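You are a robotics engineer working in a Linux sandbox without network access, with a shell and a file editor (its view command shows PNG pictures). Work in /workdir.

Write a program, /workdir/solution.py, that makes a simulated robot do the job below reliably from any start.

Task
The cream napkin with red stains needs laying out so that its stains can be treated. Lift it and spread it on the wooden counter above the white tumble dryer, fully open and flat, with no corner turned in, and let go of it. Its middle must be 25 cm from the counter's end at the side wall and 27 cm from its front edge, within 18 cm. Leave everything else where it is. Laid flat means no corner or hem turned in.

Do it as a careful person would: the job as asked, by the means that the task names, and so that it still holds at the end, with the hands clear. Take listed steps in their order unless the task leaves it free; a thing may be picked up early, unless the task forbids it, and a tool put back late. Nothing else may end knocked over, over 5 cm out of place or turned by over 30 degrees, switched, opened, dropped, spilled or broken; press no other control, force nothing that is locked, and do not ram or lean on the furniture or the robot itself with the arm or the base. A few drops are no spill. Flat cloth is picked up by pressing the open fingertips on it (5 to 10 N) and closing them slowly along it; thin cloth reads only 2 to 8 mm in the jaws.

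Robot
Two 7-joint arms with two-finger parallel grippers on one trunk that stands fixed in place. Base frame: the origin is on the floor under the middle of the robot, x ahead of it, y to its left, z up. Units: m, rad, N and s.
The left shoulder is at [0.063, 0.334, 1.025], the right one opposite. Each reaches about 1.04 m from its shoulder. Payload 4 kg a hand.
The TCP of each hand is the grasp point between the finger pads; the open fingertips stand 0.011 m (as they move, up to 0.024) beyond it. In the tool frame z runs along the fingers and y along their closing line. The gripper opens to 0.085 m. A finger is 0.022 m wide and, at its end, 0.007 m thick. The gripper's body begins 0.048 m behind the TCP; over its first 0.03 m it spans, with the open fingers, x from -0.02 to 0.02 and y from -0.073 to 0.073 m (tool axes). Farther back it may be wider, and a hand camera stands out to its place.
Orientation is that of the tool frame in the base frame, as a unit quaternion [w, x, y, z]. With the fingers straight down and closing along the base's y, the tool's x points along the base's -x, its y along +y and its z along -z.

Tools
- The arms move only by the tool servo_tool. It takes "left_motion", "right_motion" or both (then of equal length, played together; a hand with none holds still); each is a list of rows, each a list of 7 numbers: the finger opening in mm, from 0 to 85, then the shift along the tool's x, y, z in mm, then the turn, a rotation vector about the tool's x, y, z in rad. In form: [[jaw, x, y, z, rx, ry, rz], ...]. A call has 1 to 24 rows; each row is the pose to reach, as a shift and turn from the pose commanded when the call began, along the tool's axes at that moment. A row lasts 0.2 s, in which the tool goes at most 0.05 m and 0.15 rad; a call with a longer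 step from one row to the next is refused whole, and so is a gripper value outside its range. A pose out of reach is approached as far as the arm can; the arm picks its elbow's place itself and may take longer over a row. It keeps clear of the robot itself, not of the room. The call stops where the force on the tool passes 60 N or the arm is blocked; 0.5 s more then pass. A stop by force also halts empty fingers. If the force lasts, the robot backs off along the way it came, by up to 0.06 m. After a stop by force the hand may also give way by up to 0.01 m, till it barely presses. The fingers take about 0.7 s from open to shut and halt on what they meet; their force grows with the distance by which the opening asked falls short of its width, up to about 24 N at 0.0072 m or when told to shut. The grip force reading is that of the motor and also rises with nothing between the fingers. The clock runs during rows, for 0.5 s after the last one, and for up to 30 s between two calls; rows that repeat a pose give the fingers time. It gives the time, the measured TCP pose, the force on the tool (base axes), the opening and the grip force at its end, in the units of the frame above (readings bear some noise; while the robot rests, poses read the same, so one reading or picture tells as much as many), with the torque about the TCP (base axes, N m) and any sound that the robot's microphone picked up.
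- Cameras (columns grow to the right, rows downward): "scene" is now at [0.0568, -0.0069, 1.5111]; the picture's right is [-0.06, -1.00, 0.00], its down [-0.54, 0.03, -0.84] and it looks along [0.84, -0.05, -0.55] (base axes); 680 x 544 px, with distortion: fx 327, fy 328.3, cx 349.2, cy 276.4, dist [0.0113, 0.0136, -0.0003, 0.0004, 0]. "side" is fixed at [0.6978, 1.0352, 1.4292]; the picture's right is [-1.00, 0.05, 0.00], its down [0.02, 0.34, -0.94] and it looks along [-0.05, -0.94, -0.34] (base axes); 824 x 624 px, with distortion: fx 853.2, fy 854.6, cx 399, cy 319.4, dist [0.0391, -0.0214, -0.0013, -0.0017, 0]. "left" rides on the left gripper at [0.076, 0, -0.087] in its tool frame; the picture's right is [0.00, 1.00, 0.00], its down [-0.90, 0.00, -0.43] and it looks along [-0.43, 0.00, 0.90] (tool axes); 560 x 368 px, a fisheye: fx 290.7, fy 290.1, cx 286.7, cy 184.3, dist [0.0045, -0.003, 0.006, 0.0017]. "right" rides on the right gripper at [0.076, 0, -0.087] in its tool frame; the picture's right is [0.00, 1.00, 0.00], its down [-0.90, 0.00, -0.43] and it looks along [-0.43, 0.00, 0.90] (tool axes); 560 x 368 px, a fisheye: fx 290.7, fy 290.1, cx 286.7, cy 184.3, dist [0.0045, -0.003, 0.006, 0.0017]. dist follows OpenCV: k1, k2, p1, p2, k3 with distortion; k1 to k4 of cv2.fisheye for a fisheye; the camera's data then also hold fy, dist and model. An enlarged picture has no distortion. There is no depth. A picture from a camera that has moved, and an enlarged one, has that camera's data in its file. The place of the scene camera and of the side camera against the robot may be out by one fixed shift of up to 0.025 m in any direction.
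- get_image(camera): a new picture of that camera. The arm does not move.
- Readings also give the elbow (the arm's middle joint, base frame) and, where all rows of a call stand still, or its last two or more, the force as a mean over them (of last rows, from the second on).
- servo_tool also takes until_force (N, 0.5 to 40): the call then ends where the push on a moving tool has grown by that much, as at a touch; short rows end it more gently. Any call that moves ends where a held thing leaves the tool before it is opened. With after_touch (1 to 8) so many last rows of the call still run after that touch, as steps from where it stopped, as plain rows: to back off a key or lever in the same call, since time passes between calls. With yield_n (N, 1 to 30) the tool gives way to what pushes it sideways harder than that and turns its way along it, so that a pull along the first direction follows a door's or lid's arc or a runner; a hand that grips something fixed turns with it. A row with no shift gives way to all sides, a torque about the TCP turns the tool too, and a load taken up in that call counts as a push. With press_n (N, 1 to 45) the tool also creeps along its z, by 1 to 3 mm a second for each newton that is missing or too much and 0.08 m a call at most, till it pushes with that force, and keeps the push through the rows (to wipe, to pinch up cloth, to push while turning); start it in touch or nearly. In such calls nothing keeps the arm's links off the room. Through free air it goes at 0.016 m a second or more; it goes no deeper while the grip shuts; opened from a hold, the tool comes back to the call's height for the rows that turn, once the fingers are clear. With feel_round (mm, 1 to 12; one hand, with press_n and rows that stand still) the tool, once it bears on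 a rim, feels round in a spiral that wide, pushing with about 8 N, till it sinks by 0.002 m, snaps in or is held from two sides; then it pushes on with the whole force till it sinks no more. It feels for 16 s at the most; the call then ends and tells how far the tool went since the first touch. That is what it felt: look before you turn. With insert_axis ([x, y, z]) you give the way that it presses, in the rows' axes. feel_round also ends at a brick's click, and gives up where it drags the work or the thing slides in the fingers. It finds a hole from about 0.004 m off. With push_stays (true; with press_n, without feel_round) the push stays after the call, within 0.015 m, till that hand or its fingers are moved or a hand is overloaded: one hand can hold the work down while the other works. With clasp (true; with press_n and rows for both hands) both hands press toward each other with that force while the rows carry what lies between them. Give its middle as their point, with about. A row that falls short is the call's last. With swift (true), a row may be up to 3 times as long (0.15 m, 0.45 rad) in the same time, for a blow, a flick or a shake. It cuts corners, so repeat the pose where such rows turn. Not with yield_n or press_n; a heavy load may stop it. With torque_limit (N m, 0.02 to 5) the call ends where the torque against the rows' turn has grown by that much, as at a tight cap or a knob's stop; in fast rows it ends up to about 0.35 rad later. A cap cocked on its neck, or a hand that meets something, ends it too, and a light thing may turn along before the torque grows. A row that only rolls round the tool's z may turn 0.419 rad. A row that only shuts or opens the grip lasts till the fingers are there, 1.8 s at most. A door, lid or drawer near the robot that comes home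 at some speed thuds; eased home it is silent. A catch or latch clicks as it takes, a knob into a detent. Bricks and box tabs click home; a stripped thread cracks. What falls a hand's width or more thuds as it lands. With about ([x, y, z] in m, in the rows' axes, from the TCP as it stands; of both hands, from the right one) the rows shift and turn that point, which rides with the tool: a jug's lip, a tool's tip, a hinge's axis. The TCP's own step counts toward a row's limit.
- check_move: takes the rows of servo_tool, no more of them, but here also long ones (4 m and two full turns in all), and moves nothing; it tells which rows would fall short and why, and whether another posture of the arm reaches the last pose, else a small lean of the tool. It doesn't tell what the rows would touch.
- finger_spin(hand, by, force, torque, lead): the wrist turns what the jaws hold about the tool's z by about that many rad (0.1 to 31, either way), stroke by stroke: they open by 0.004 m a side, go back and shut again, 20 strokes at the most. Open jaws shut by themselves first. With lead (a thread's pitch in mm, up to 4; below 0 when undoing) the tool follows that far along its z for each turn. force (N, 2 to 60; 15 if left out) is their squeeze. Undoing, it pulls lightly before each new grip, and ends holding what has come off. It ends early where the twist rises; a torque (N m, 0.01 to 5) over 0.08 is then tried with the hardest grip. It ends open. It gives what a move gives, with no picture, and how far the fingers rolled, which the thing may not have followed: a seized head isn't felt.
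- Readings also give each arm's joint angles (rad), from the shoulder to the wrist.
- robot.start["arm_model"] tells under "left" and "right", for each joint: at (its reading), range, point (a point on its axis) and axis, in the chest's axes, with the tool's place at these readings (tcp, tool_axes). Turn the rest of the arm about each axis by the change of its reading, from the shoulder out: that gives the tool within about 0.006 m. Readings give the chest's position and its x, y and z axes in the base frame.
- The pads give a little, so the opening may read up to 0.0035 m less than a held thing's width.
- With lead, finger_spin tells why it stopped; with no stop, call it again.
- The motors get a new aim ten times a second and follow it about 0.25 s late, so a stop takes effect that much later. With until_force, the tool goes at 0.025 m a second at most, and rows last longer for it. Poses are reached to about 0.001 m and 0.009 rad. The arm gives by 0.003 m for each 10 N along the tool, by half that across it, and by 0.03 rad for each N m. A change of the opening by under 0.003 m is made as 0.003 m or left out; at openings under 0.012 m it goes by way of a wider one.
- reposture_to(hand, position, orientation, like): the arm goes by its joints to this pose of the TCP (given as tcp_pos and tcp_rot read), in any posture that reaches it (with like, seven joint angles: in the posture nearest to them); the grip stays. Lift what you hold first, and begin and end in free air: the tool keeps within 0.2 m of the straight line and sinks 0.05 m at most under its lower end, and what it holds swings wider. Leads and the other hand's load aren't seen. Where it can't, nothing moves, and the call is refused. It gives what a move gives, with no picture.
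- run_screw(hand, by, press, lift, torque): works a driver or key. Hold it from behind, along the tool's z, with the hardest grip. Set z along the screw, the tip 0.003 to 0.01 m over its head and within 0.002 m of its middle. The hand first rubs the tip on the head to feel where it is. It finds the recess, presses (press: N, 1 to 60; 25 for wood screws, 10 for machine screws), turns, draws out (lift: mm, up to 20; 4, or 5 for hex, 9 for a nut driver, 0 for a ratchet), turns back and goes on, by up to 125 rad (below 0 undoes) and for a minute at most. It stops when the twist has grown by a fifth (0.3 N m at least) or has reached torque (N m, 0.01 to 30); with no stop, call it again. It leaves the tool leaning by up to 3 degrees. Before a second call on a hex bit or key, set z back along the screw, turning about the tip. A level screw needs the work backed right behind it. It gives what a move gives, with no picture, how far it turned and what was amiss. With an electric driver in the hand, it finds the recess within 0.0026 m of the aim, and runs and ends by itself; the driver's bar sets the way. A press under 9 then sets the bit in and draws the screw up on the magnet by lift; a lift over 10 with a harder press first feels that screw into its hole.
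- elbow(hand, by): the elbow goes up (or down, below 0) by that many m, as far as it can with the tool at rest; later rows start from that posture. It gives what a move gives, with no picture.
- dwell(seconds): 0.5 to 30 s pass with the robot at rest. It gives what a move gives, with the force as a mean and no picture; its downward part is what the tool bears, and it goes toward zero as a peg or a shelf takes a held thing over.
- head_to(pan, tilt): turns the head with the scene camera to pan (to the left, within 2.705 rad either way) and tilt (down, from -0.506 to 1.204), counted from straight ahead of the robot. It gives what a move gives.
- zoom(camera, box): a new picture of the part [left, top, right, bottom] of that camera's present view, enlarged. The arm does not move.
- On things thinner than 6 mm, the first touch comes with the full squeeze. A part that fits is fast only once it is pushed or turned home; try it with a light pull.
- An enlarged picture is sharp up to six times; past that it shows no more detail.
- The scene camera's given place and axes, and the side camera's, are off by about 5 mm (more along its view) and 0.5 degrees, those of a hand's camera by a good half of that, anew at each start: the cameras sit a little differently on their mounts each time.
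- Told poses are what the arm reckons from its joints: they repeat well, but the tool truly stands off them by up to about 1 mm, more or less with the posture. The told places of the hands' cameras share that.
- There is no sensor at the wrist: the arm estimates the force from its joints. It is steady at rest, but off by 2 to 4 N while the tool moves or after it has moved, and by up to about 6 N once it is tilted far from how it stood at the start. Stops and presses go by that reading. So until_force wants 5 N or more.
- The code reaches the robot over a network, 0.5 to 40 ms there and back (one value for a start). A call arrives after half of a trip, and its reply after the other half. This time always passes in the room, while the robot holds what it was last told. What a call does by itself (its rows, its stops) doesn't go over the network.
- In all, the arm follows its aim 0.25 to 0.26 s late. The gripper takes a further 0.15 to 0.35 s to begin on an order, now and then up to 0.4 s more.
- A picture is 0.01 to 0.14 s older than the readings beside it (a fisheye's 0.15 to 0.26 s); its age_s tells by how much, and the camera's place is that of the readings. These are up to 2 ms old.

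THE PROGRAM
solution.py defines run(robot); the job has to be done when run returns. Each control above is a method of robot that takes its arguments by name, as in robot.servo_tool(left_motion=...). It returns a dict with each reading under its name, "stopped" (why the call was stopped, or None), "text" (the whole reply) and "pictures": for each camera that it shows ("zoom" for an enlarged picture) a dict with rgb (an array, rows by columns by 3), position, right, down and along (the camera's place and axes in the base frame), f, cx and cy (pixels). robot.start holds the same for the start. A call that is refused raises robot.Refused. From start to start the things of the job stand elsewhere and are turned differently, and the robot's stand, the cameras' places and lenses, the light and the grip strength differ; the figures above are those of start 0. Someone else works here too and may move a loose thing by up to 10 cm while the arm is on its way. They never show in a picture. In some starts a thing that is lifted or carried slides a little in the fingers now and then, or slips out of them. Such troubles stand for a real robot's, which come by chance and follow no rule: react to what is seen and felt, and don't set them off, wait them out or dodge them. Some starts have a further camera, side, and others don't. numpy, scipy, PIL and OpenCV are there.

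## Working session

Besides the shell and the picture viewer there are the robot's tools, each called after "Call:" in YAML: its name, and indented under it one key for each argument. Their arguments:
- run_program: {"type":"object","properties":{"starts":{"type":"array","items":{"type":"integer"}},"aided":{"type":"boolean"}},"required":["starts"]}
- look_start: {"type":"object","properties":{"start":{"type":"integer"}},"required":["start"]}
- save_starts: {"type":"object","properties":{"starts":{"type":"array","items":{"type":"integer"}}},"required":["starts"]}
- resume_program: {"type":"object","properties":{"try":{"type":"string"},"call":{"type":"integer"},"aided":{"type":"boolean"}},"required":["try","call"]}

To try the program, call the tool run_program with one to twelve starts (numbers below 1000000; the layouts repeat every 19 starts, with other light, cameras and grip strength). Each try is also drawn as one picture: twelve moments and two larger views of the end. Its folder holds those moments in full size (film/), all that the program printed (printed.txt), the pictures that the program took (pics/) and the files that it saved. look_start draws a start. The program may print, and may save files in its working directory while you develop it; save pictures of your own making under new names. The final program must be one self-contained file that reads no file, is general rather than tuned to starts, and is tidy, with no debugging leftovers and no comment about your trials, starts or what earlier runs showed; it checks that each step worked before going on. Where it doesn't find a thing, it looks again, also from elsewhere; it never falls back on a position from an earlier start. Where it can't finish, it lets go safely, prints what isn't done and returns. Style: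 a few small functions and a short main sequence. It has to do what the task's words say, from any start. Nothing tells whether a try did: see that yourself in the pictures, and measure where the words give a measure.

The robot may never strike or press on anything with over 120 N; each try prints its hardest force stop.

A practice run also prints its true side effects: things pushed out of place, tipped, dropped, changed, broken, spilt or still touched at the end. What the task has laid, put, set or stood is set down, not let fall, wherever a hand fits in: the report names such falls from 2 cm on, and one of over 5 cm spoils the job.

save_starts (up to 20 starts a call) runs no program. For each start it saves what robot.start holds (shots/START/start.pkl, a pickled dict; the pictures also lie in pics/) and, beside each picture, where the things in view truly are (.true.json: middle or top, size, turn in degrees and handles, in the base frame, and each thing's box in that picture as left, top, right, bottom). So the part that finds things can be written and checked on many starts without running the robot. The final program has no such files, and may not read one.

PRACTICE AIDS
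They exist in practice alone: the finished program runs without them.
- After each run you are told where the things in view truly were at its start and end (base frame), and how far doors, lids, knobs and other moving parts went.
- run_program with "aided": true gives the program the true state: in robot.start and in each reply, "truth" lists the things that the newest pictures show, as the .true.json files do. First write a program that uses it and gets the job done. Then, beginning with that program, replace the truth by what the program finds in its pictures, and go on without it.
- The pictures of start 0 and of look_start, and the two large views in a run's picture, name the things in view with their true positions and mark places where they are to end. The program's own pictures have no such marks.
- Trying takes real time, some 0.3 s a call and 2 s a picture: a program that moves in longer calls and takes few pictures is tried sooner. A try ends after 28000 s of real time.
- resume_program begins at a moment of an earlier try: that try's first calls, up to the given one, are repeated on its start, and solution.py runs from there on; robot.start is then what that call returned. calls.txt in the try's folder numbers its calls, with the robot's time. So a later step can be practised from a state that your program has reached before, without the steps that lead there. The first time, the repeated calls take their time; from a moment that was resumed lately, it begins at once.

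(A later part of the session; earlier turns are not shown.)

View /workdir/view/a.png

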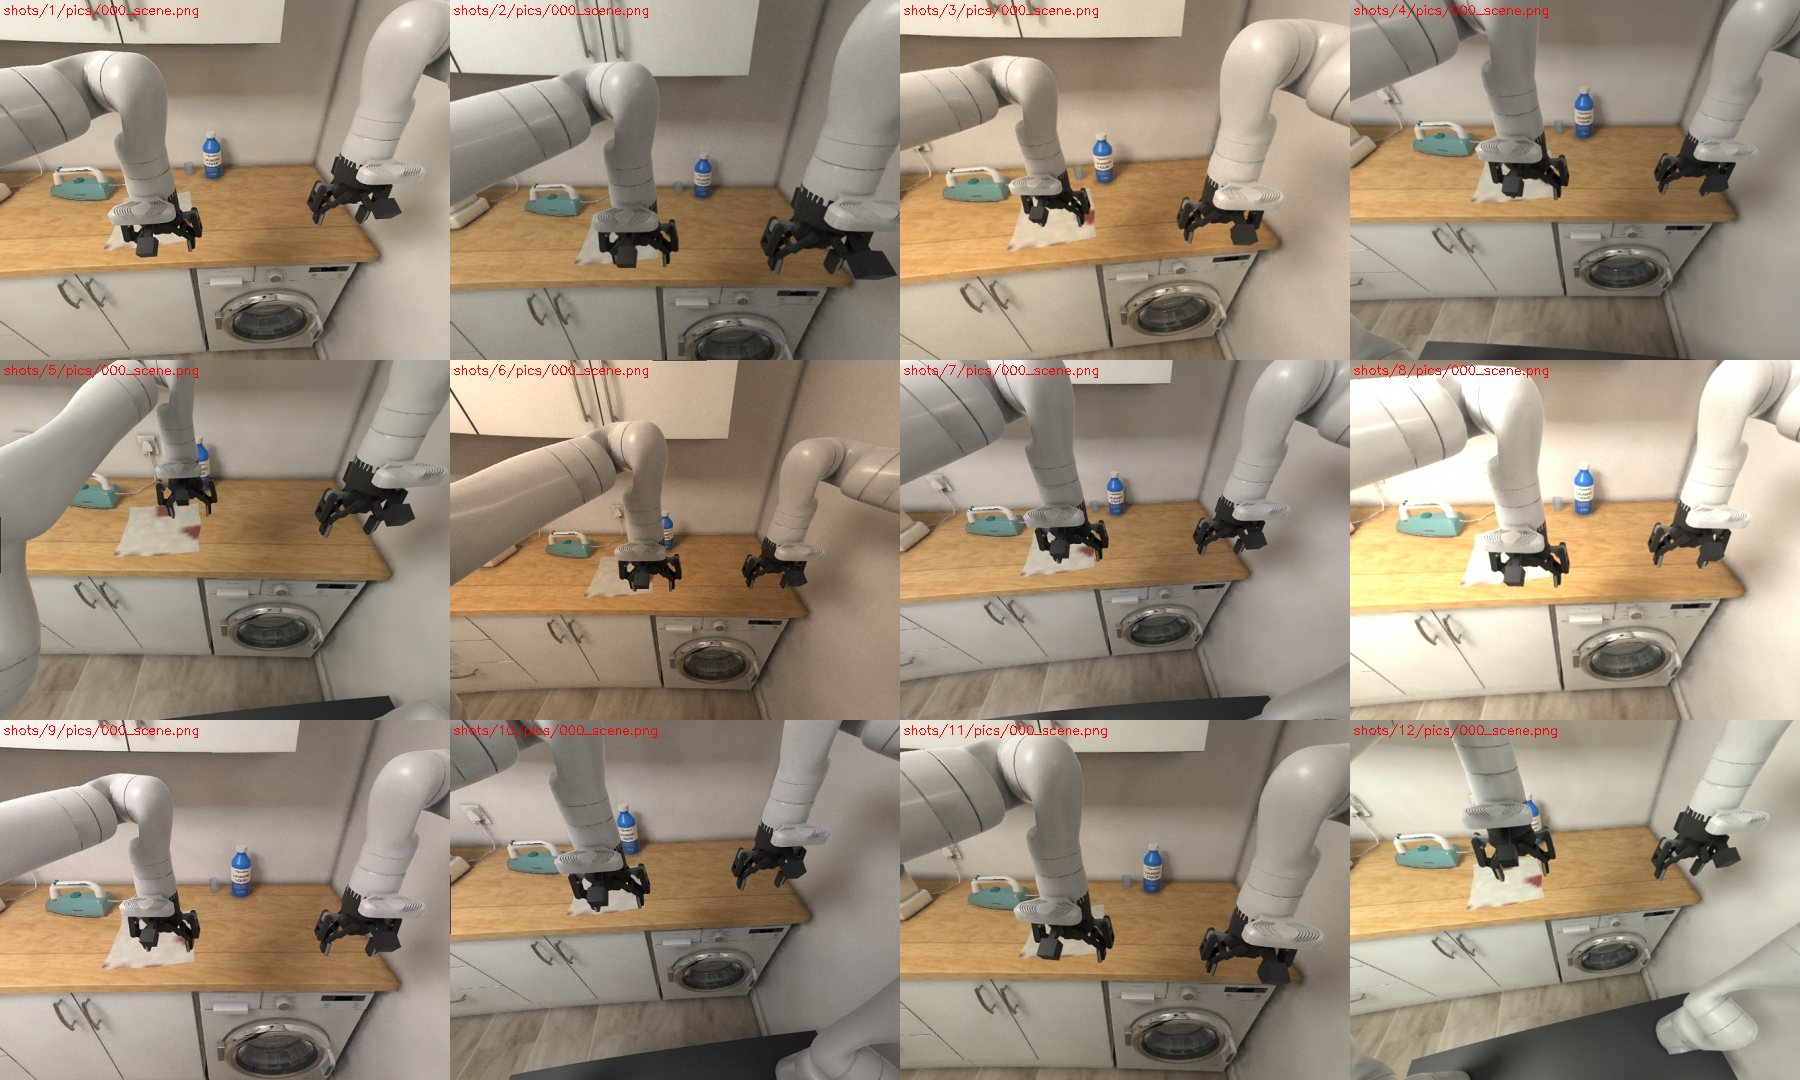

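View /workdir/view/b.png

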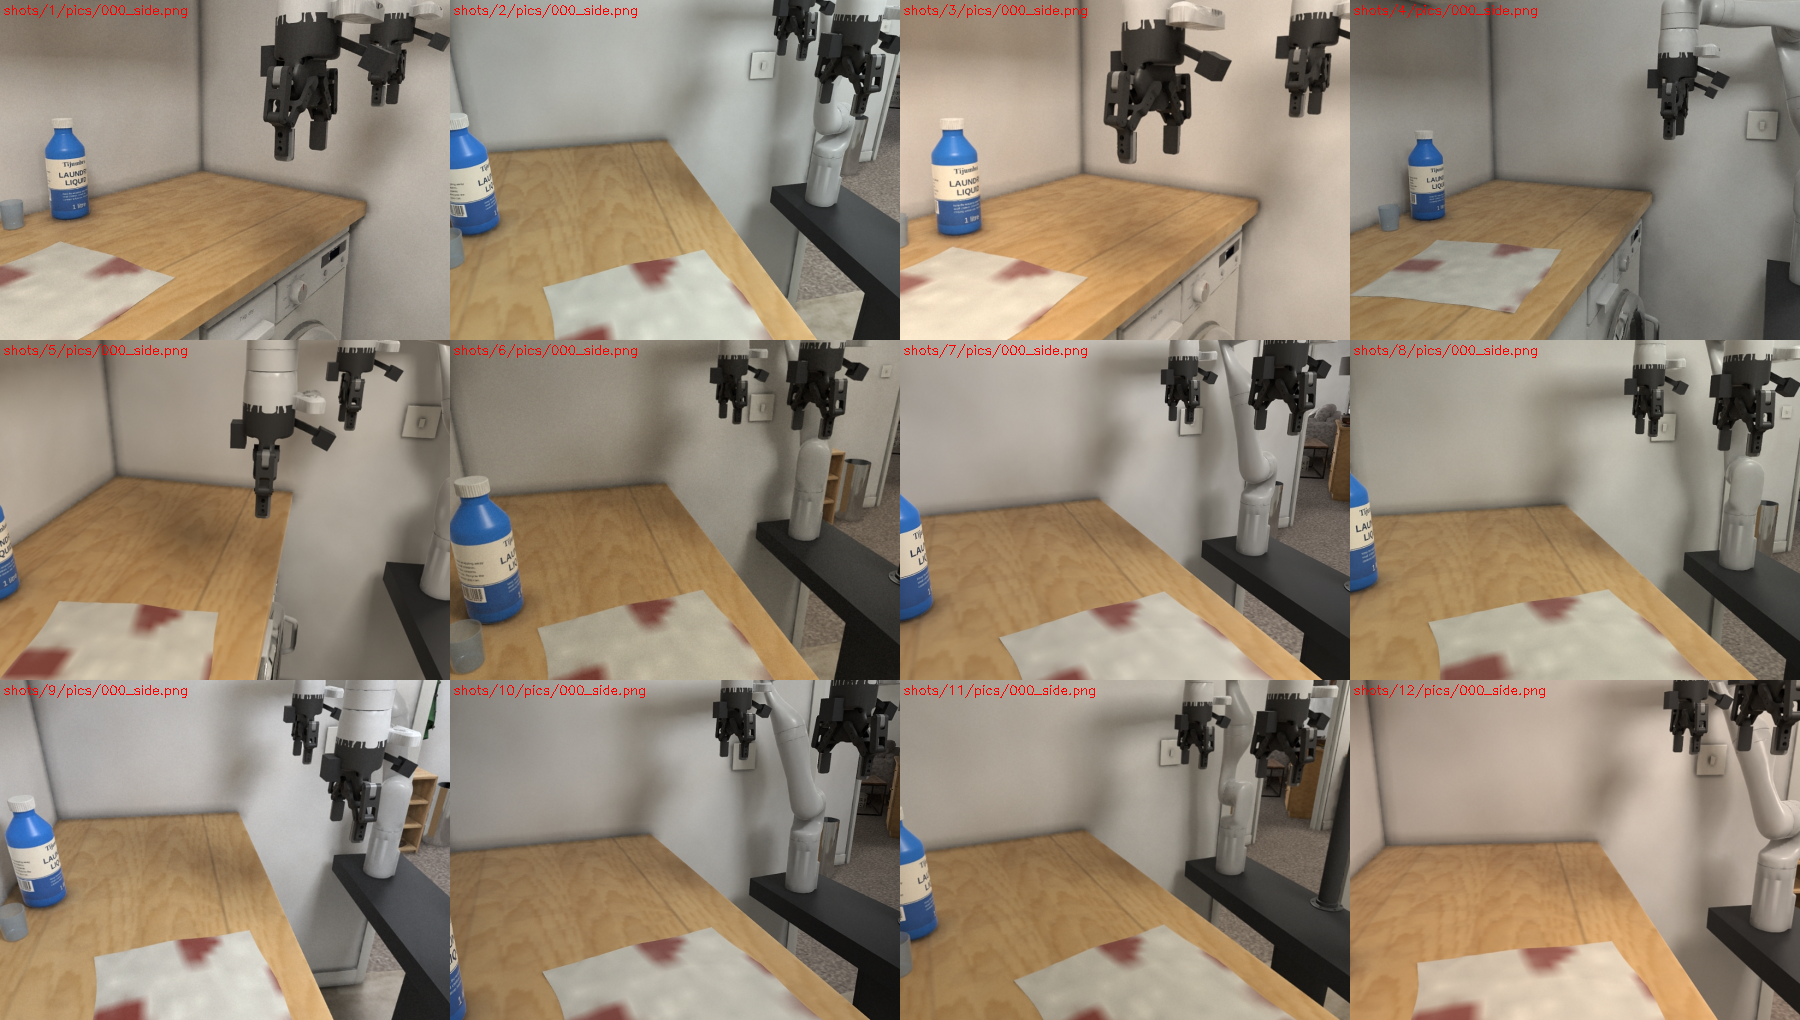

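```bash
cd /workdir; cat > geo.py <<'E'
import pickle,json,numpy as np,cv2
from scipy.spatial.transform import Rotation as Rot
def load(i): return pickle.load(open(f'shots/{i}/start.pkl','rb'))
def truth(i): return {t['name']:t for t in json.load(open(f'shots/{i}/pics/000_scene.true.json'))['things']}
def project(pic,P):
    P=np.asarray(P,float); d=P-np.asarray(pic['position'])
    x,y,z=d@np.asarray(pic['right']),d@np.asarray(pic['down']),d@np.asarray(pic['along'])
    k=pic.get('dist',np.zeros(5))
    if pic.get('model')=='fisheye':
        r=np.hypot(x,y)+1e-9; t=np.arctan2(r,z)
        s=t*(1+k[0]*t**2+k[1]*t**4+k[2]*t**6+k[3]*t**8)/r
        a,b=x*s,y*s
    else:
        z=np.maximum(z,1e-3); x,y=x/z,y/z; r2=x*x+y*y
        s=1+k[0]*r2+k[1]*r2**2+k[4]*r2**3
        a=x*s+2*k[2]*x*y+k[3]*(r2+2*x*x); b=y*s+k[2]*(r2+2*y*y)+2*k[3]*x*y
    return np.stack([pic['f']*a+pic['cx'],pic.get('fy',pic['f'])*b+pic['cy']],-1)
def topview(pic,x0=0.35,x1=1.25,y0=-0.75,y1=0.85,res=0.002,z=0.91):
    xs=np.arange(x1,x0,-res); ys=np.arange(y1,y0,-res)
    X,Y=np.meshgrid(xs,ys,indexing='ij')
    uv=project(pic,np.stack([X,Y,np.full_like(X,z)],-1)).astype(np.float32)
    return cv2.remap(pic['rgb'],uv[...,0],uv[...,1],cv2.INTER_LINEAR)
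E
python3 - <<'E'
from geo import *
ims=[]
for i in [5,11]:
    d=load(i); T=truth(i)
    im=topview(d['pictures']['scene'])[...,::-1].copy()
    f=lambda p:(int((0.85-p[1])/0.002),int((1.25-p[0])/0.002))
    for c in T['stained napkin']['corners']: cv2.circle(im,f(c),3,(255,0,0),-1)
    t=np.array(T['folding space']['top']); a=np.radians(T['folding space']['yaw']+90)
    ex=np.array([np.cos(a),np.sin(a),0]); ey=np.array([-np.sin(a),np.cos(a),0])
    cv2.circle(im,f(t),4,(0,0,255),-1)
    c=t-0.27*ex-0.25*ey
    cv2.line(im,f(c),f(c+ey*1.5),(0,0,255),1); cv2.line(im,f(c),f(c+ex*0.62),(0,0,255),1)
    ims.append(im)
cv2.imwrite('view/a.png',np.vstack(ims))
for i in range(19):
    T=truth(i); t=np.array(T['folding space']['top']); a=np.radians(T['folding space']['yaw']+90)
    ex=np.array([np.cos(a),np.sin(a),0]); ey=np.array([-np.sin(a),np.cos(a),0])
    c=t-0.27*ex-0.25*ey
    n=T['stained napkin']; cs=np.array(n['corners'])
    print(i,'corner',c.round(3),'yaw',np.degrees(a).round(),'napkin',[[round((p-c)@ex,3).item(),round((p-c)@ey,3).item()] for p in cs],'robot',round(-c@ex,3),round(-c@ey,3))
E
```

```text
0 corner [ 0.501 -0.591  0.91 ] yaw 0.0 napkin [[0.089, 0.654], [0.39, 0.693], [0.357, 0.995], [0.057, 0.956]] robot -0.501 0.591
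1 corner [ 0.477 -0.557  0.91 ] yaw -2.0 napkin [[0.09, 0.654], [0.391, 0.692], [0.357, 0.995], [0.057, 0.956]] robot -0.497 0.54
2 corner [ 0.527 -0.58   0.91 ] yaw 0.0 napkin [[0.09, 0.654], [0.391, 0.692], [0.358, 0.994], [0.058, 0.956]] robot -0.527 0.58
3 corner [ 0.56  -0.516  0.91 ] yaw 7.0 napkin [[0.092, 0.654], [0.392, 0.691], [0.36, 0.994], [0.059, 0.956]] robot -0.493 0.581
4 corner [ 0.537 -0.512  0.91 ] yaw 3.0 napkin [[0.086, 0.652], [0.385, 0.695], [0.349, 0.996], [0.05, 0.955]] robot -0.51 0.539
5 corner [ 0.452 -0.578  0.91 ] yaw -6.0 napkin [[0.09, 0.653], [0.39, 0.693], [0.357, 0.995], [0.057, 0.956]] robot -0.51 0.528
6 corner [ 0.496 -0.51   0.91 ] yaw -1.0 napkin [[0.087, 0.653], [0.387, 0.693], [0.352, 0.996], [0.053, 0.954]] robot -0.505 0.502
7 corner [ 0.517 -0.543  0.91 ] yaw 1.0 napkin [[0.087, 0.652], [0.387, 0.693], [0.352, 0.995], [0.052, 0.954]] robot -0.508 0.552
8 corner [ 0.559 -0.528  0.91 ] yaw 5.0 napkin [[0.091, 0.654], [0.391, 0.693], [0.358, 0.995], [0.058, 0.956]] robot -0.511 0.574
9 corner [ 0.522 -0.511  0.91 ] yaw 2.0 napkin [[0.091, 0.654], [0.392, 0.692], [0.36, 0.994], [0.06, 0.956]] robot -0.504 0.529
10 corner [ 0.489 -0.576  0.91 ] yaw -3.0 napkin [[0.089, 0.653], [0.389, 0.693], [0.355, 0.994], [0.056, 0.956]] robot -0.519 0.549
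11 corner [ 0.556 -0.479  0.91 ] yaw 5.0 napkin [[0.087, 0.652], [0.387, 0.693], [0.352, 0.996], [0.053, 0.955]] robot -0.512 0.525
12 corner [ 0.454 -0.625  0.91 ] yaw -4.0 napkin [[0.086, 0.652], [0.385, 0.693], [0.35, 0.995], [0.05, 0.953]] robot -0.497 0.591
13 corner [ 0.44  -0.579  0.91 ] yaw -6.0 napkin [[0.091, 0.654], [0.39, 0.692], [0.359, 0.994], [0.058, 0.957]] robot -0.498 0.53
14 corner [ 0.462 -0.595  0.91 ] yaw -3.0 napkin [[0.091, 0.655], [0.391, 0.693], [0.359, 0.995], [0.06, 0.957]] robot -0.493 0.57
15 corner [ 0.504 -0.581  0.91 ] yaw -1.0 napkin [[0.087, 0.653], [0.387, 0.694], [0.351, 0.996], [0.052, 0.954]] robot -0.514 0.572
16 corner [ 0.487 -0.566  0.91 ] yaw -3.0 napkin [[0.088, 0.652], [0.387, 0.693], [0.352, 0.994], [0.053, 0.955]] robot -0.516 0.539
17 corner [ 0.456 -0.608  0.91 ] yaw -3.0 napkin [[0.09, 0.653], [0.39, 0.692], [0.357, 0.995], [0.058, 0.956]] robot -0.487 0.583
18 corner [ 0.531 -0.515  0.91 ] yaw 4.0 napkin [[0.091, 0.653], [0.39, 0.693], [0.358, 0.995], [0.058, 0.957]] robot -0.494 0.551
```

View /workdir/view/a.png

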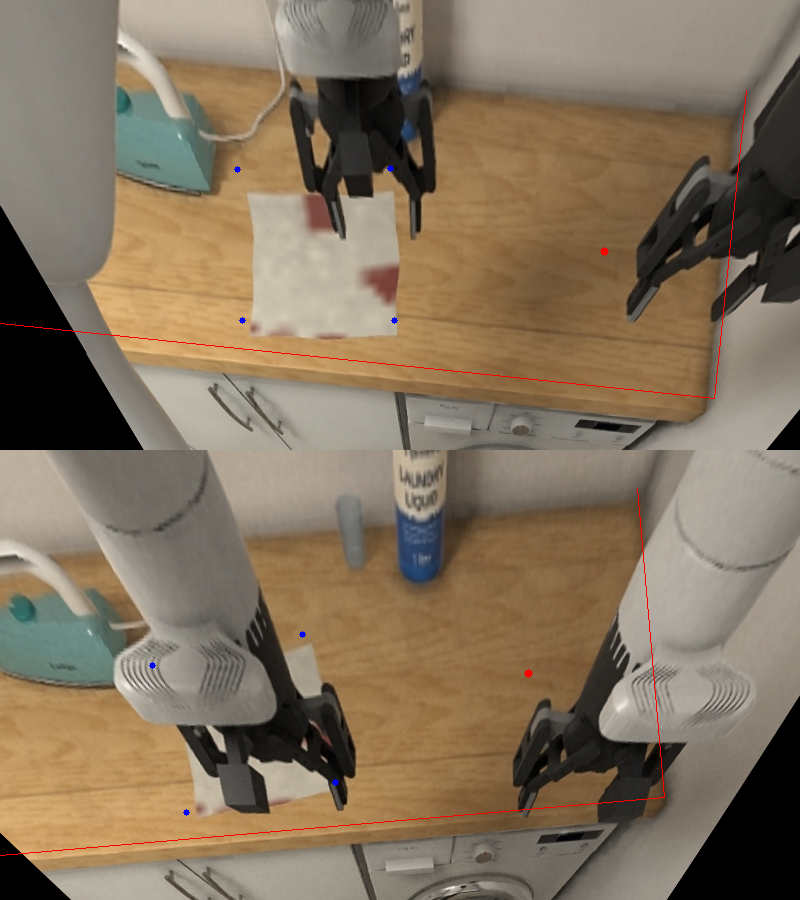

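```bash
cd /workdir; cat > kin.py <<'E'
from geo import *
from scipy.optimize import least_squares
def fk(m,q,chest=np.array([0,0,1.0248])):
    R=np.eye(3); t=np.zeros(3); pts=[]
    for p,a,q0,qi in zip(m['point'],m['axis'],m['at'],q):
        p=np.array(p); a=np.array(a); a=a/np.linalg.norm(a)
        pts.append(R@p+t+chest)
        Ri=Rot.from_rotvec(a*(qi-q0)).as_matrix()
        t=t+R@(p-Ri@p); R=R@Ri
    return R@np.array(m['tcp'])+t+chest,R@np.array(m['tool_axes']).T,pts
def ori(yaw,tilt,flip=False):
    R=Rot.from_euler('z',yaw,degrees=True)*Rot.from_euler('y',180-tilt,degrees=True)
    if flip: R=R*Rot.from_euler('z',np.pi)
    return R.as_matrix()
def ik(m,p,R,q0):
    lo,hi=np.array(m['range']).T
    def f(q):
        pp,RR,_=fk(m,q)
        return np.r_[pp-p,0.3*Rot.from_matrix(RR@R.T).as_rotvec(),0.003*(q-q0)]
    s=least_squares(f,np.clip(q0,lo+1e-3,hi-1e-3),bounds=(lo,hi))
    return s.x,np.linalg.norm(s.fun[:6])
E
python3 - <<'E'
from kin import *
np.set_printoptions(precision=2,suppress=True,linewidth=200)
d=load(11); M=d['arm_model']
for hand,cases in dict(right=[((0.62,0.21,0.92),45,t) for t in (0,15,25,30)]+[((0.62,0.31,0.92),45,30),((0.68,-0.30,0.92),45,10),((0.68,-0.30,0.92),0,0),((0.85,-0.30,1.2),10,50)],
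   left=[((0.55,0.45,0.92),-45,t) for t in (0,25)]+[((0.6,-0.24,0.92),-45,t) for t in (0,15,25,30)]+[((0.85,-0.2,1.2),-35,t) for t in (45,60,75)]+[((0.75,-0.2,1.2),-35,t) for t in (45,60,75)]).items():
    m=M[hand]
    for p,yaw,tilt in cases:
        for flip in (0,1):
            q0=np.array(m['at']); q0[6]-=np.pi*flip
            q,e=ik(m,np.array(p),ori(yaw,tilt,flip),q0)
            pts=fk(m,q)[2]
            print(hand,p,yaw,tilt,flip,q,round(e,3),'elbow',pts[3],'wrist',pts[5])
E
```

```text
right (0.62, 0.21, 0.92) 45 0 0 [ 0.74  1.33 -1.67  0.12  1.65  1.71  3.05] 0.05 elbow [ 0.37 -0.07  1.13] wrist [0.57 0.16 1.22]
right (0.62, 0.21, 0.92) 45 0 1 [ 0.77  1.28  0.31  0.03 -0.31  1.71  0.03] 0.049 elbow [ 0.35 -0.05  1.14] wrist [0.57 0.16 1.22]
right (0.62, 0.21, 0.92) 45 15 0 [ 0.68  1.19 -0.59  0.34  0.56  1.4   3.05] 0.001 elbow [ 0.37 -0.09  1.19] wrist [0.56 0.15 1.22]
right (0.62, 0.21, 0.92) 45 15 1 [ 0.74  1.16 -0.19  0.35  0.17  1.38 -0.01] 0.0 elbow [ 0.35 -0.08  1.2 ] wrist [0.56 0.15 1.22]
right (0.62, 0.21, 0.92) 45 25 0 [ 0.66  0.96 -0.28  0.85  0.28  0.92  3.03] 0.0 elbow [ 0.34 -0.12  1.27] wrist [0.53 0.12 1.2 ]
right (0.62, 0.21, 0.92) 45 25 1 [ 0.66  0.96 -0.28  0.85  0.28  0.92 -0.11] 0.0 elbow [ 0.34 -0.12  1.27] wrist [0.53 0.12 1.2 ]
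right (0.62, 0.21, 0.92) 45 30 0 [ 0.64  0.91 -0.3   1.01  0.33  0.74  2.98] 0.0 elbow [ 0.33 -0.14  1.28] wrist [0.51 0.1  1.19]
right (0.62, 0.21, 0.92) 45 30 1 [ 0.64  0.91 -0.3   1.01  0.33  0.74 -0.16] 0.0 elbow [ 0.33 -0.14  1.28] wrist [0.51 0.1  1.19]
right (0.62, 0.31, 0.92) 45 30 0 [ 0.83  1.15 -0.18  0.47  0.24  1.01  2.99] 0.0 elbow [ 0.32 -0.05  1.2 ] wrist [0.51 0.2  1.19]
right (0.62, 0.31, 0.92) 45 30 1 [ 0.83  1.15 -0.18  0.47  0.24  1.01 -0.15] 0.0 elbow [ 0.32 -0.05  1.2 ] wrist [0.51 0.2  1.19]
right (0.68, -0.3, 0.92) 45 10 0 [-0.48  1.44 -1.97  1.28  1.61  1.8   3.05] 0.028 elbow [ 0.42 -0.53  1.09] wrist [ 0.61 -0.32  1.22]
right (0.68, -0.3, 0.92) 45 10 1 [-0.22  0.79 -0.42  1.16  0.2   1.11  0.64] 0.0 elbow [ 0.35 -0.4   1.32] wrist [ 0.64 -0.34  1.22]
right (0.68, -0.3, 0.92) 0 0 0 [-0.02  0.86 -0.16  0.96  0.13  1.34  3.03] 0.0 elbow [ 0.38 -0.34  1.3 ] wrist [ 0.68 -0.3   1.23]
right (0.68, -0.3, 0.92) 0 0 1 [-0.02  0.86 -0.16  0.96  0.13  1.34 -0.12] 0.0 elbow [ 0.38 -0.34  1.3 ] wrist [ 0.68 -0.3   1.23]
right (0.85, -0.3, 1.2) 10 50 0 [-0.31  0.72 -0.78  0.83  0.55  0.86  3.05] 0.0 elbow [ 0.32 -0.42  1.35] wrist [ 0.62 -0.34  1.4 ]
right (0.85, -0.3, 1.2) 10 50 1 [-0.14  0.64 -0.29  0.85  0.07  0.81  0.14] 0.0 elbow [ 0.31 -0.37  1.36] wrist [ 0.62 -0.34  1.4 ]
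left (0.55, 0.45, 0.92) -45 0 0 [-0.79  1.46 -2.05  1.56  1.49  2.04  3.05] 0.027 elbow [0.34 0.64 1.08] wrist [0.53 0.43 1.23]
left (0.55, 0.45, 0.92) -45 0 1 [-0.37  0.59 -0.21  1.49  0.13  1.08  0.92] 0.0 elbow [0.27 0.42 1.38] wrist [0.55 0.45 1.23]
left (0.55, 0.45, 0.92) -45 25 0 [-0.89  1.73 -2.42  1.8   1.62  2.02  3.05] 0.03 elbow [0.31 0.66 0.96] wrist [0.44 0.52 1.2 ]
left (0.55, 0.45, 0.92) -45 25 1 [-0.89  0.59 -0.6   1.71 -0.12  0.76  1.26] 0.0 elbow [0.2  0.51 1.38] wrist [0.46 0.54 1.2 ]
left (0.6, -0.24, 0.92) -45 0 0 [ 0.8   1.32 -1.5   0.06  1.49  1.69  3.05] 0.054 elbow [0.35 0.05 1.13] wrist [ 0.55 -0.19  1.22]
left (0.6, -0.24, 0.92) -45 0 1 [ 0.82  1.28  0.5   0.03 -0.5   1.7  -0.02] 0.054 elbow [0.34 0.04 1.14] wrist [ 0.55 -0.18  1.22]
left (0.6, -0.24, 0.92) -45 15 0 [ 0.77  1.22 -0.46  0.23  0.46  1.45  3.05] 0.001 elbow [0.35 0.06 1.17] wrist [ 0.54 -0.18  1.22]
left (0.6, -0.24, 0.92) -45 15 1 [ 0.81  1.21 -0.04  0.22  0.05  1.45 -0.03] 0.0 elbow [0.34 0.05 1.17] wrist [ 0.54 -0.18  1.22]
left (0.6, -0.24, 0.92) -45 25 0 [ 0.76  0.98 -0.15  0.8   0.18  0.94  3.03] 0.0 elbow [0.32 0.09 1.26] wrist [ 0.51 -0.15  1.2 ]
left (0.6, -0.24, 0.92) -45 25 1 [ 0.76  0.97 -0.15  0.8   0.18  0.94 -0.11] 0.0 elbow [0.31 0.09 1.26] wrist [ 0.51 -0.15  1.2 ]
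left (0.6, -0.24, 0.92) -45 30 0 [ 0.75  0.92 -0.17  0.97  0.22  0.75  2.99] 0.0 elbow [0.31 0.11 1.28] wrist [ 0.49 -0.13  1.19]
left (0.6, -0.24, 0.92) -45 30 1 [ 0.75  0.92 -0.17  0.97  0.22  0.75 -0.16] 0.0 elbow [0.31 0.11 1.28] wrist [ 0.49 -0.13  1.19]
left (0.85, -0.2, 1.2) -35 45 0 [ 0.57  1.12 -1.7   0.09  1.74  1.09  3.05] 0.071 elbow [0.38 0.14 1.21] wrist [ 0.6  -0.04  1.36]
left (0.85, -0.2, 1.2) -35 45 1 [ 0.6   1.08  0.74  0.03 -0.76  1.1   0.04] 0.07 elbow [0.37 0.13 1.22] wrist [ 0.61 -0.03  1.36]
left (0.85, -0.2, 1.2) -35 60 0 [ 0.54  1.13 -1.32  0.12  1.35  0.89  3.05] 0.02 elbow [0.39 0.14 1.21] wrist [ 0.61 -0.04  1.34]
left (0.85, -0.2, 1.2) -35 60 1 [ 0.58  1.11  0.12  0.03 -0.15  0.91  0.04] 0.018 elbow [0.38 0.13 1.21] wrist [ 0.61 -0.04  1.34]
left (0.85, -0.2, 1.2) -35 75 0 [ 0.53  0.94 -0.18  0.62  0.23  0.28  3.05] 0.0 elbow [0.36 0.16 1.27] wrist [ 0.61 -0.03  1.28]
left (0.85, -0.2, 1.2) -35 75 1 [ 0.53  0.94 -0.18  0.62  0.22  0.28 -0.08] 0.0 elbow [0.36 0.16 1.27] wrist [ 0.61 -0.03  1.28]
left (0.75, -0.2, 1.2) -35 45 0 [ 0.66  1.03 -0.75  0.06  0.8   1.25  3.05] 0.019 elbow [0.35 0.12 1.25] wrist [ 0.55 -0.06  1.4 ]
left (0.75, -0.2, 1.2) -35 45 1 [ 0.67  1.01  0.15  0.03 -0.1   1.26 -0.05] 0.019 elbow [0.34 0.11 1.25] wrist [ 0.55 -0.06  1.4 ]
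left (0.75, -0.2, 1.2) -35 60 0 [ 0.64  0.76 -0.1   0.73  0.21  0.61  2.98] 0.0 elbow [0.3  0.16 1.33] wrist [ 0.53 -0.05  1.35]
left (0.75, -0.2, 1.2) -35 60 1 [ 0.64  0.76 -0.1   0.73  0.21  0.61 -0.17] 0.0 elbow [0.3  0.16 1.33] wrist [ 0.53 -0.05  1.35]
left (0.75, -0.2, 1.2) -35 75 0 [0.74 0.68 0.12 1.12 0.25 0.04 2.81] 0.0 elbow [0.26 0.16 1.35] wrist [ 0.51 -0.03  1.28]
left (0.75, -0.2, 1.2) -35 75 1 [ 0.74  0.68  0.12  1.12  0.25  0.04 -0.33] 0.0 elbow [0.26 0.16 1.35] wrist [ 0.51 -0.03  1.28]
```

```bash
cd /workdir; cat > lib0.py <<'E'
import time, numpy as np, cv2
from scipy.spatial.transform import Rotation as Rot
np.set_printoptions(precision=3,suppress=True,linewidth=200)
HANDS=('left','right')
def ori(yaw,tilt):
    return Rot.from_euler('z',yaw,degrees=True)*Rot.from_euler('y',180-tilt,degrees=True)*Rot.from_euler('z',np.pi)
class Arms:
    def __init__(s,robot):
        s.robot=robot; s.last=robot.start
        s.jaw={h:min(85.,1000*s.last[h+'_grip_width']) for h in HANDS}
        for h in HANDS:
            if s.jaw[h]<10: s.jaw[h]=0.
    def pose(s,h):
        w,x,y,z=s.last[h+'_tcp_rot']
        return np.array(s.last[h+'_tcp_pos']),Rot.from_quat([x,y,z,w])
    def log(s,tag):
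        r=s.last
        print(f"[{r['time_s']:.1f}] {tag} stop={r['stopped']} pics={list(r.get('pictures',{}))}")
        for h in HANDS:
            print('    ',h,np.array(r[h+'_tcp_pos']),'F',np.array(r[h+'_force']),'w',r[h+'_grip_width'],'g',r[h+'_gripper_force'],'el',np.array(r[h+'_elbow']),np.array(r[h+'_joint angles']))
        for t in (r.get('truth') or {}).get('things',[]) if isinstance(r.get('truth'),dict) else (r.get('truth') or []):
            if 'napkin' in t['name']: print('     ',{k:v for k,v in t.items() if k not in('box','corners','name')})
    def path(s,ways,step=0.03,turn=0.13,tag='',minrows=1,hold=0,**kw):
        """ways: list of {hand:(pos,rot,jaw)}"""
        hands=[h for h in HANDS if h in ways[0]]
        cur={h:(*s.pose(h),s.jaw[h]) for h in hands}
        seq=[]
        for w in ways:
            w={h:tuple(c if v is None else v for v,c in zip(tuple(w[h])+(None,)*(3-len(w[h])),cur[h])) for h in hands}
            n=max([minrows]+[int(np.ceil(max(np.linalg.norm(w[h][0]-cur[h][0])/step,(cur[h][1].inv()*w[h][1]).magnitude()/turn))) for h in hands])
            for i in range(1,n+1):
                f=i/n
                seq.append({h:(cur[h][0]+f*(w[h][0]-cur[h][0]),cur[h][1]*Rot.from_rotvec(f*(cur[h][1].inv()*w[h][1]).as_rotvec()),cur[h][2]+f*(w[h][2]-cur[h][2])) for h in hands})
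            cur=w
        seq+=[seq[-1]]*hold
        for k in range(0,len(seq),24):
            args={}
            for h in hands:
                p,R=s.pose(h)
                args[h+'_motion']=[[float(np.clip(q[h][2],0,85)),*(1000*R.inv().apply(q[h][0]-p)).tolist(),*(R.inv()*q[h][1]).as_rotvec().tolist()] for q in seq[k:k+24]]
                s.jaw[h]=args[h+'_motion'][-1][0]
            s.last=s.robot.servo_tool(**args,**kw)
            s.log(tag)
            if s.last['stopped']: break
        return s.last
    def rows(s,tag,**kw):
        for h in HANDS:
            if h+'_motion' in kw: s.jaw[h]=kw[h+'_motion'][-1][0]
        s.last=s.robot.servo_tool(**kw); s.log(tag); return s.last
def things(r):
    t=r['truth']
    if isinstance(t,dict): t=t['things']
    return {x['name']:x for x in t}
E
cat > exp1.py <<'E'
def run(robot):
    A=Arms(robot); T=things(robot.start)
    c=np.array(T['stained napkin']['corners']); mid=c.mean(0)
    tgt=np.array(T['folding space']['top']); ya=T['folding space']['yaw']+90
    ex=np.array([np.cos(np.radians(ya)),np.sin(np.radians(ya)),0]); ey=np.array([-ex[1],ex[0],0]); up=np.array([0,0,1.])
    corner=dict(right=c[0],left=c[3]); 
    g={h:corner[h]+0.045*(mid-corner[h])/np.linalg.norm(mid-corner[h]) for h in HANDS}
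    yaw={h:np.degrees(np.arctan2(*(mid-corner[h])[1::-1])) for h in HANDS}
    R=dict(left=ori(yaw['left'],20),right=ori(yaw['right'],22))
    t0=time.time()
    A.path([dict(left=(np.array([0.42,0.38,1.15]),ori(-45,10)),right=(np.array([0.42,-0.15,1.15]),ori(45,10)))],step=0.045,tag='flip')
    print(A.last['text'],time.time()-t0)
    A.path([{h:(g[h]+0.2*up,R[h],85) for h in HANDS}],step=0.045,tag='above')
    for cam in ('left','right','scene'): robot.get_image(camera=cam)
    A.path([{h:(g[h]+0.04*up,R[h],40) for h in HANDS}],step=0.045,tag='near')
    for h in HANDS:
        A.path([{h:(g[h]+0.0*up,)}],step=0.004,tag='touch '+h,until_force=5)
        print(A.last['text'])
    for h in HANDS:
        A.rows('press '+h,**{h+'_motion':[[40,0,0,0,0,0,0]]*4+[[j,0,0,0,0,0,0] for j in np.linspace(36,0,10).tolist()]+[[0,0,0,0,0,0,0]]*2},press_n=7)
        print(A.last['text'])
        for cam in (h,'side'): robot.get_image(camera=cam)
    p={h:A.pose(h)[0] for h in HANDS}
    A.path([{h:(p[h]+0.05*up,) for h in HANDS}],step=0.01,tag='lift1')
    for cam in ('left','right','scene','side'): robot.get_image(camera=cam)
    m=(p['left']+p['right'])/2; half=np.linalg.norm(p['left']-p['right'])/2
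    sg=dict(left=1,right=-1)
    A.path([{h:(p[h]+0.31*up+0.08*ex,ori(-sg[h]*35,50)) for h in HANDS}],step=0.02,tag='lift2')
    for cam in ('left','right','scene','side'): robot.get_image(camera=cam)
    aim=tgt+0.05*ey-0.04*ex
    A.path([{h:(aim+sg[h]*half*ey+0.13*ex+0.33*up,ori(dict(left=-35,right=10)[h],70)) for h in HANDS}],step=0.025,tag='carry')
    for cam in ('left','right','scene','side'): robot.get_image(camera=cam)
    A.path([{h:(aim+sg[h]*half*ey+0.13*ex+0.26*up,) for h in HANDS},
            {h:(aim+sg[h]*half*ey-0.12*ex+0.03*up,ori(dict(left=-45,right=25)[h],dict(left=25,right=10)[h])) for h in HANDS}],step=0.015,tag='lay')
    for cam in ('left','right','scene','side'): robot.get_image(camera=cam)
    A.path([{h:(None,None,40) for h in HANDS}],minrows=6,hold=2,tag='open')
    for cam in ('left','right','scene','side'): robot.get_image(camera=cam)
    p={h:A.pose(h)[0] for h in HANDS}
    A.path([{h:(p[h]+0.06*up,) for h in HANDS},{h:(p[h]+0.25*up,None,85) for h in HANDS}],step=0.02,tag='up')
    for cam in ('left','right','scene','side'): robot.get_image(camera=cam)
E
cat lib0.py exp1.py > solution.py
```

```text
(no output)
```

Call:
run_program:
  starts: [0]
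  aided: true

```text
start 0: the program ran to its end; ended at 54 s after 45 calls; force stops 0; side effects: none; picture: runs/002_start0/film.png
truly, at the start (base frame, m): stained napkin middle [0.722, 0.229, 0.91], its own corners [[0.858, 0.404, 0.911], [0.558, 0.365, 0.911], [0.59, 0.063, 0.911], [0.891, 0.102, 0.911]], 100% lying open; folding space top [0.771, -0.341, 0.91], turned -90.0 degrees
truly, at the end (base frame, m): stained napkin middle [0.717, -0.29, 0.913], its own corners [[0.87, -0.132, 0.911], [0.578, -0.144, 0.914], [0.574, -0.432, 0.917], [0.863, -0.436, 0.911]], 94% lying open; folding space top [0.771, -0.341, 0.91], turned -90.0 degrees; tumble dryer program dial middle [0.517, -0.245, 0.776], turned to -0.0 degrees (shut 0.0, open 315.0); tumble dryer water tank middle [0.6, -0.062, 0.768], slid to 0.0 (shut 0.0, open 0.2); tumble dryer power button middle [0.524, -0.4, 0.76], slid to -0.0 (shut 0.0, open 0.002); tumble dryer start button middle [0.524, -0.505, 0.76], slid to -0.0 (shut 0.0, open 0.002); laundry liquid cap middle [1.032, -0.037, 1.139], turned -90.0 degrees
truly, parts that move: tumble dryer program dial turns from 0 (shut) to 315 (open) degrees: -0 at the start, -0 to -0 on the way, -0 at the end; tumble dryer water tank slides from 0 (shut) to 200 (open) mm: 0 at the start, 0 to 0 on the way, 0 at the end; iron heat dial turns from 0 (shut) to 270 (open) degrees: 0 at the start, 0 to 0 on the way, 0 at the end; laundry cupboard right door turns from 0 (shut) to 100 (open) degrees: 0 at the start, 0 to 0 on the way, 0 at the end; tumble dryer power button slides from 0 (shut) to 2 (open) mm: -0 at the start, -0 to -0 on the way, -0 at the end; tumble dryer start button slides from 0 (shut) to 2 (open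) mm: -0 at the start, -0 to -0 on the way, -0 at the end
6] carry stop=None pics=[]
     left [ 0.863 -0.172  1.24 ] F [ 0.3 -1.6  0.5] w 0.002 g 10.4 el [0.365 0.136 1.241] [ 0.583  1.025  0.457  0.218 -0.597  0.707  0.185]
     right [ 0.861 -0.409  1.24 ] F [1.3 0.6 0.1] w 0.002 g 24.0 el [ 0.263 -0.428  1.38 ] [-0.424  0.571 -0.335  1.145 -0.682  0.365  0.932]
      {'centre': [0.896, -0.291, 1.147], 'top_z': 1.253, 'own_corners': [[0.872, -0.141, 1.004], [0.852, -0.161, 1.207], [0.856, -0.405, 1.199], [0.898, -0.432, 1.005]], 'lies_open': 0.1}
[43.9] lay stop=None pics=[]
     left [ 0.655 -0.174  0.98 ] F [ 0.2 -0.7  1. ] w 0.002 g 10.2 el [0.263 0.091 1.305] [ 0.887  0.834  0.454  1.002 -0.51   0.819  0.335]
     right [ 0.653 -0.409  0.981] F [ 1.4 -0.7 -1. ] w 0.002 g 23.7 el [ 0.266 -0.388  1.387] [-0.251  0.534 -0.03   1.417 -0.223  0.901  0.737]
      {'centre': [0.744, -0.288, 0.924], 'top_z': 0.974, 'own_corners': [[0.882, -0.126, 0.911], [0.633, -0.149, 0.964], [0.621, -0.417, 0.957], [0.885, -0.43, 0.911]], 'lies_open': 0.78}
[45.2] lay stop=None pics=[]
     left [ 0.611 -0.174  0.939] F [-0.1 -2.6  0.8] w 0.002 g 9.7 el [0.259 0.08  1.299] [ 0.916  0.855  0.44   1.028 -0.48   0.901  0.323]
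     right [ 0.611 -0.408  0.94 ] F [1.3 1.9 1.8] w 0.002 g 23.9 el [ 0.284 -0.376  1.378] [-0.178  0.574  0.035  1.433 -0.143  1.002  0.717]
      {'centre': [0.718, -0.289, 0.914], 'top_z': 0.933, 'own_corners': [[0.867, -0.132, 0.911], [0.585, -0.149, 0.93], [0.576, -0.419, 0.923], [0.859, -0.436, 0.911]], 'lies_open': 0.88}
[49.4] open stop=None pics=[]
     left [ 0.611 -0.173  0.94 ] F [-0.9 -0.4  0.9] w 0.04 g 0.1 el [0.259 0.08  1.299] [ 0.916  0.855  0.44   1.028 -0.48   0.901  0.321]
     right [ 0.611 -0.409  0.94 ] F [ 0.9 -0.4 -0.2] w 0.04 g 0.0 el [ 0.284 -0.376  1.378] [-0.18   0.576  0.035  1.431 -0.143  1.004  0.719]
      {'centre': [0.717, -0.29, 0.913], 'top_z': 0.928, 'own_corners': [[0.87, -0.132, 0.911], [0.578, -0.144, 0.914], [0.574, -0.432, 0.917], [0.863, -0.436, 0.911]], 'lies_open': 0.94}
[53.5] up stop=None pics=[]
     left [ 0.61  -0.173  1.151] F [-1.4 -0.2 -0.3] w 0.0804 g 0.2 el [0.32  0.1   1.263] [ 0.742  0.962  0.483  0.044 -0.501  1.7    0.059]
     right [ 0.61  -0.409  1.171] F [ 0.3  0.7 -1.3] w 0.0804 g 0.0 el [ 0.265 -0.373  1.39 ] [-0.18   0.518  0.045  0.775 -0.126  1.707  0.634]
      {'centre': [0.717, -0.29, 0.913], 'top_z': 0.928, 'own_corners': [[0.87, -0.132, 0.911], [0.578, -0.144, 0.914], [0.574, -0.432, 0.917], [0.863, -0.436, 0.911]], 'lies_open': 0.94}
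```

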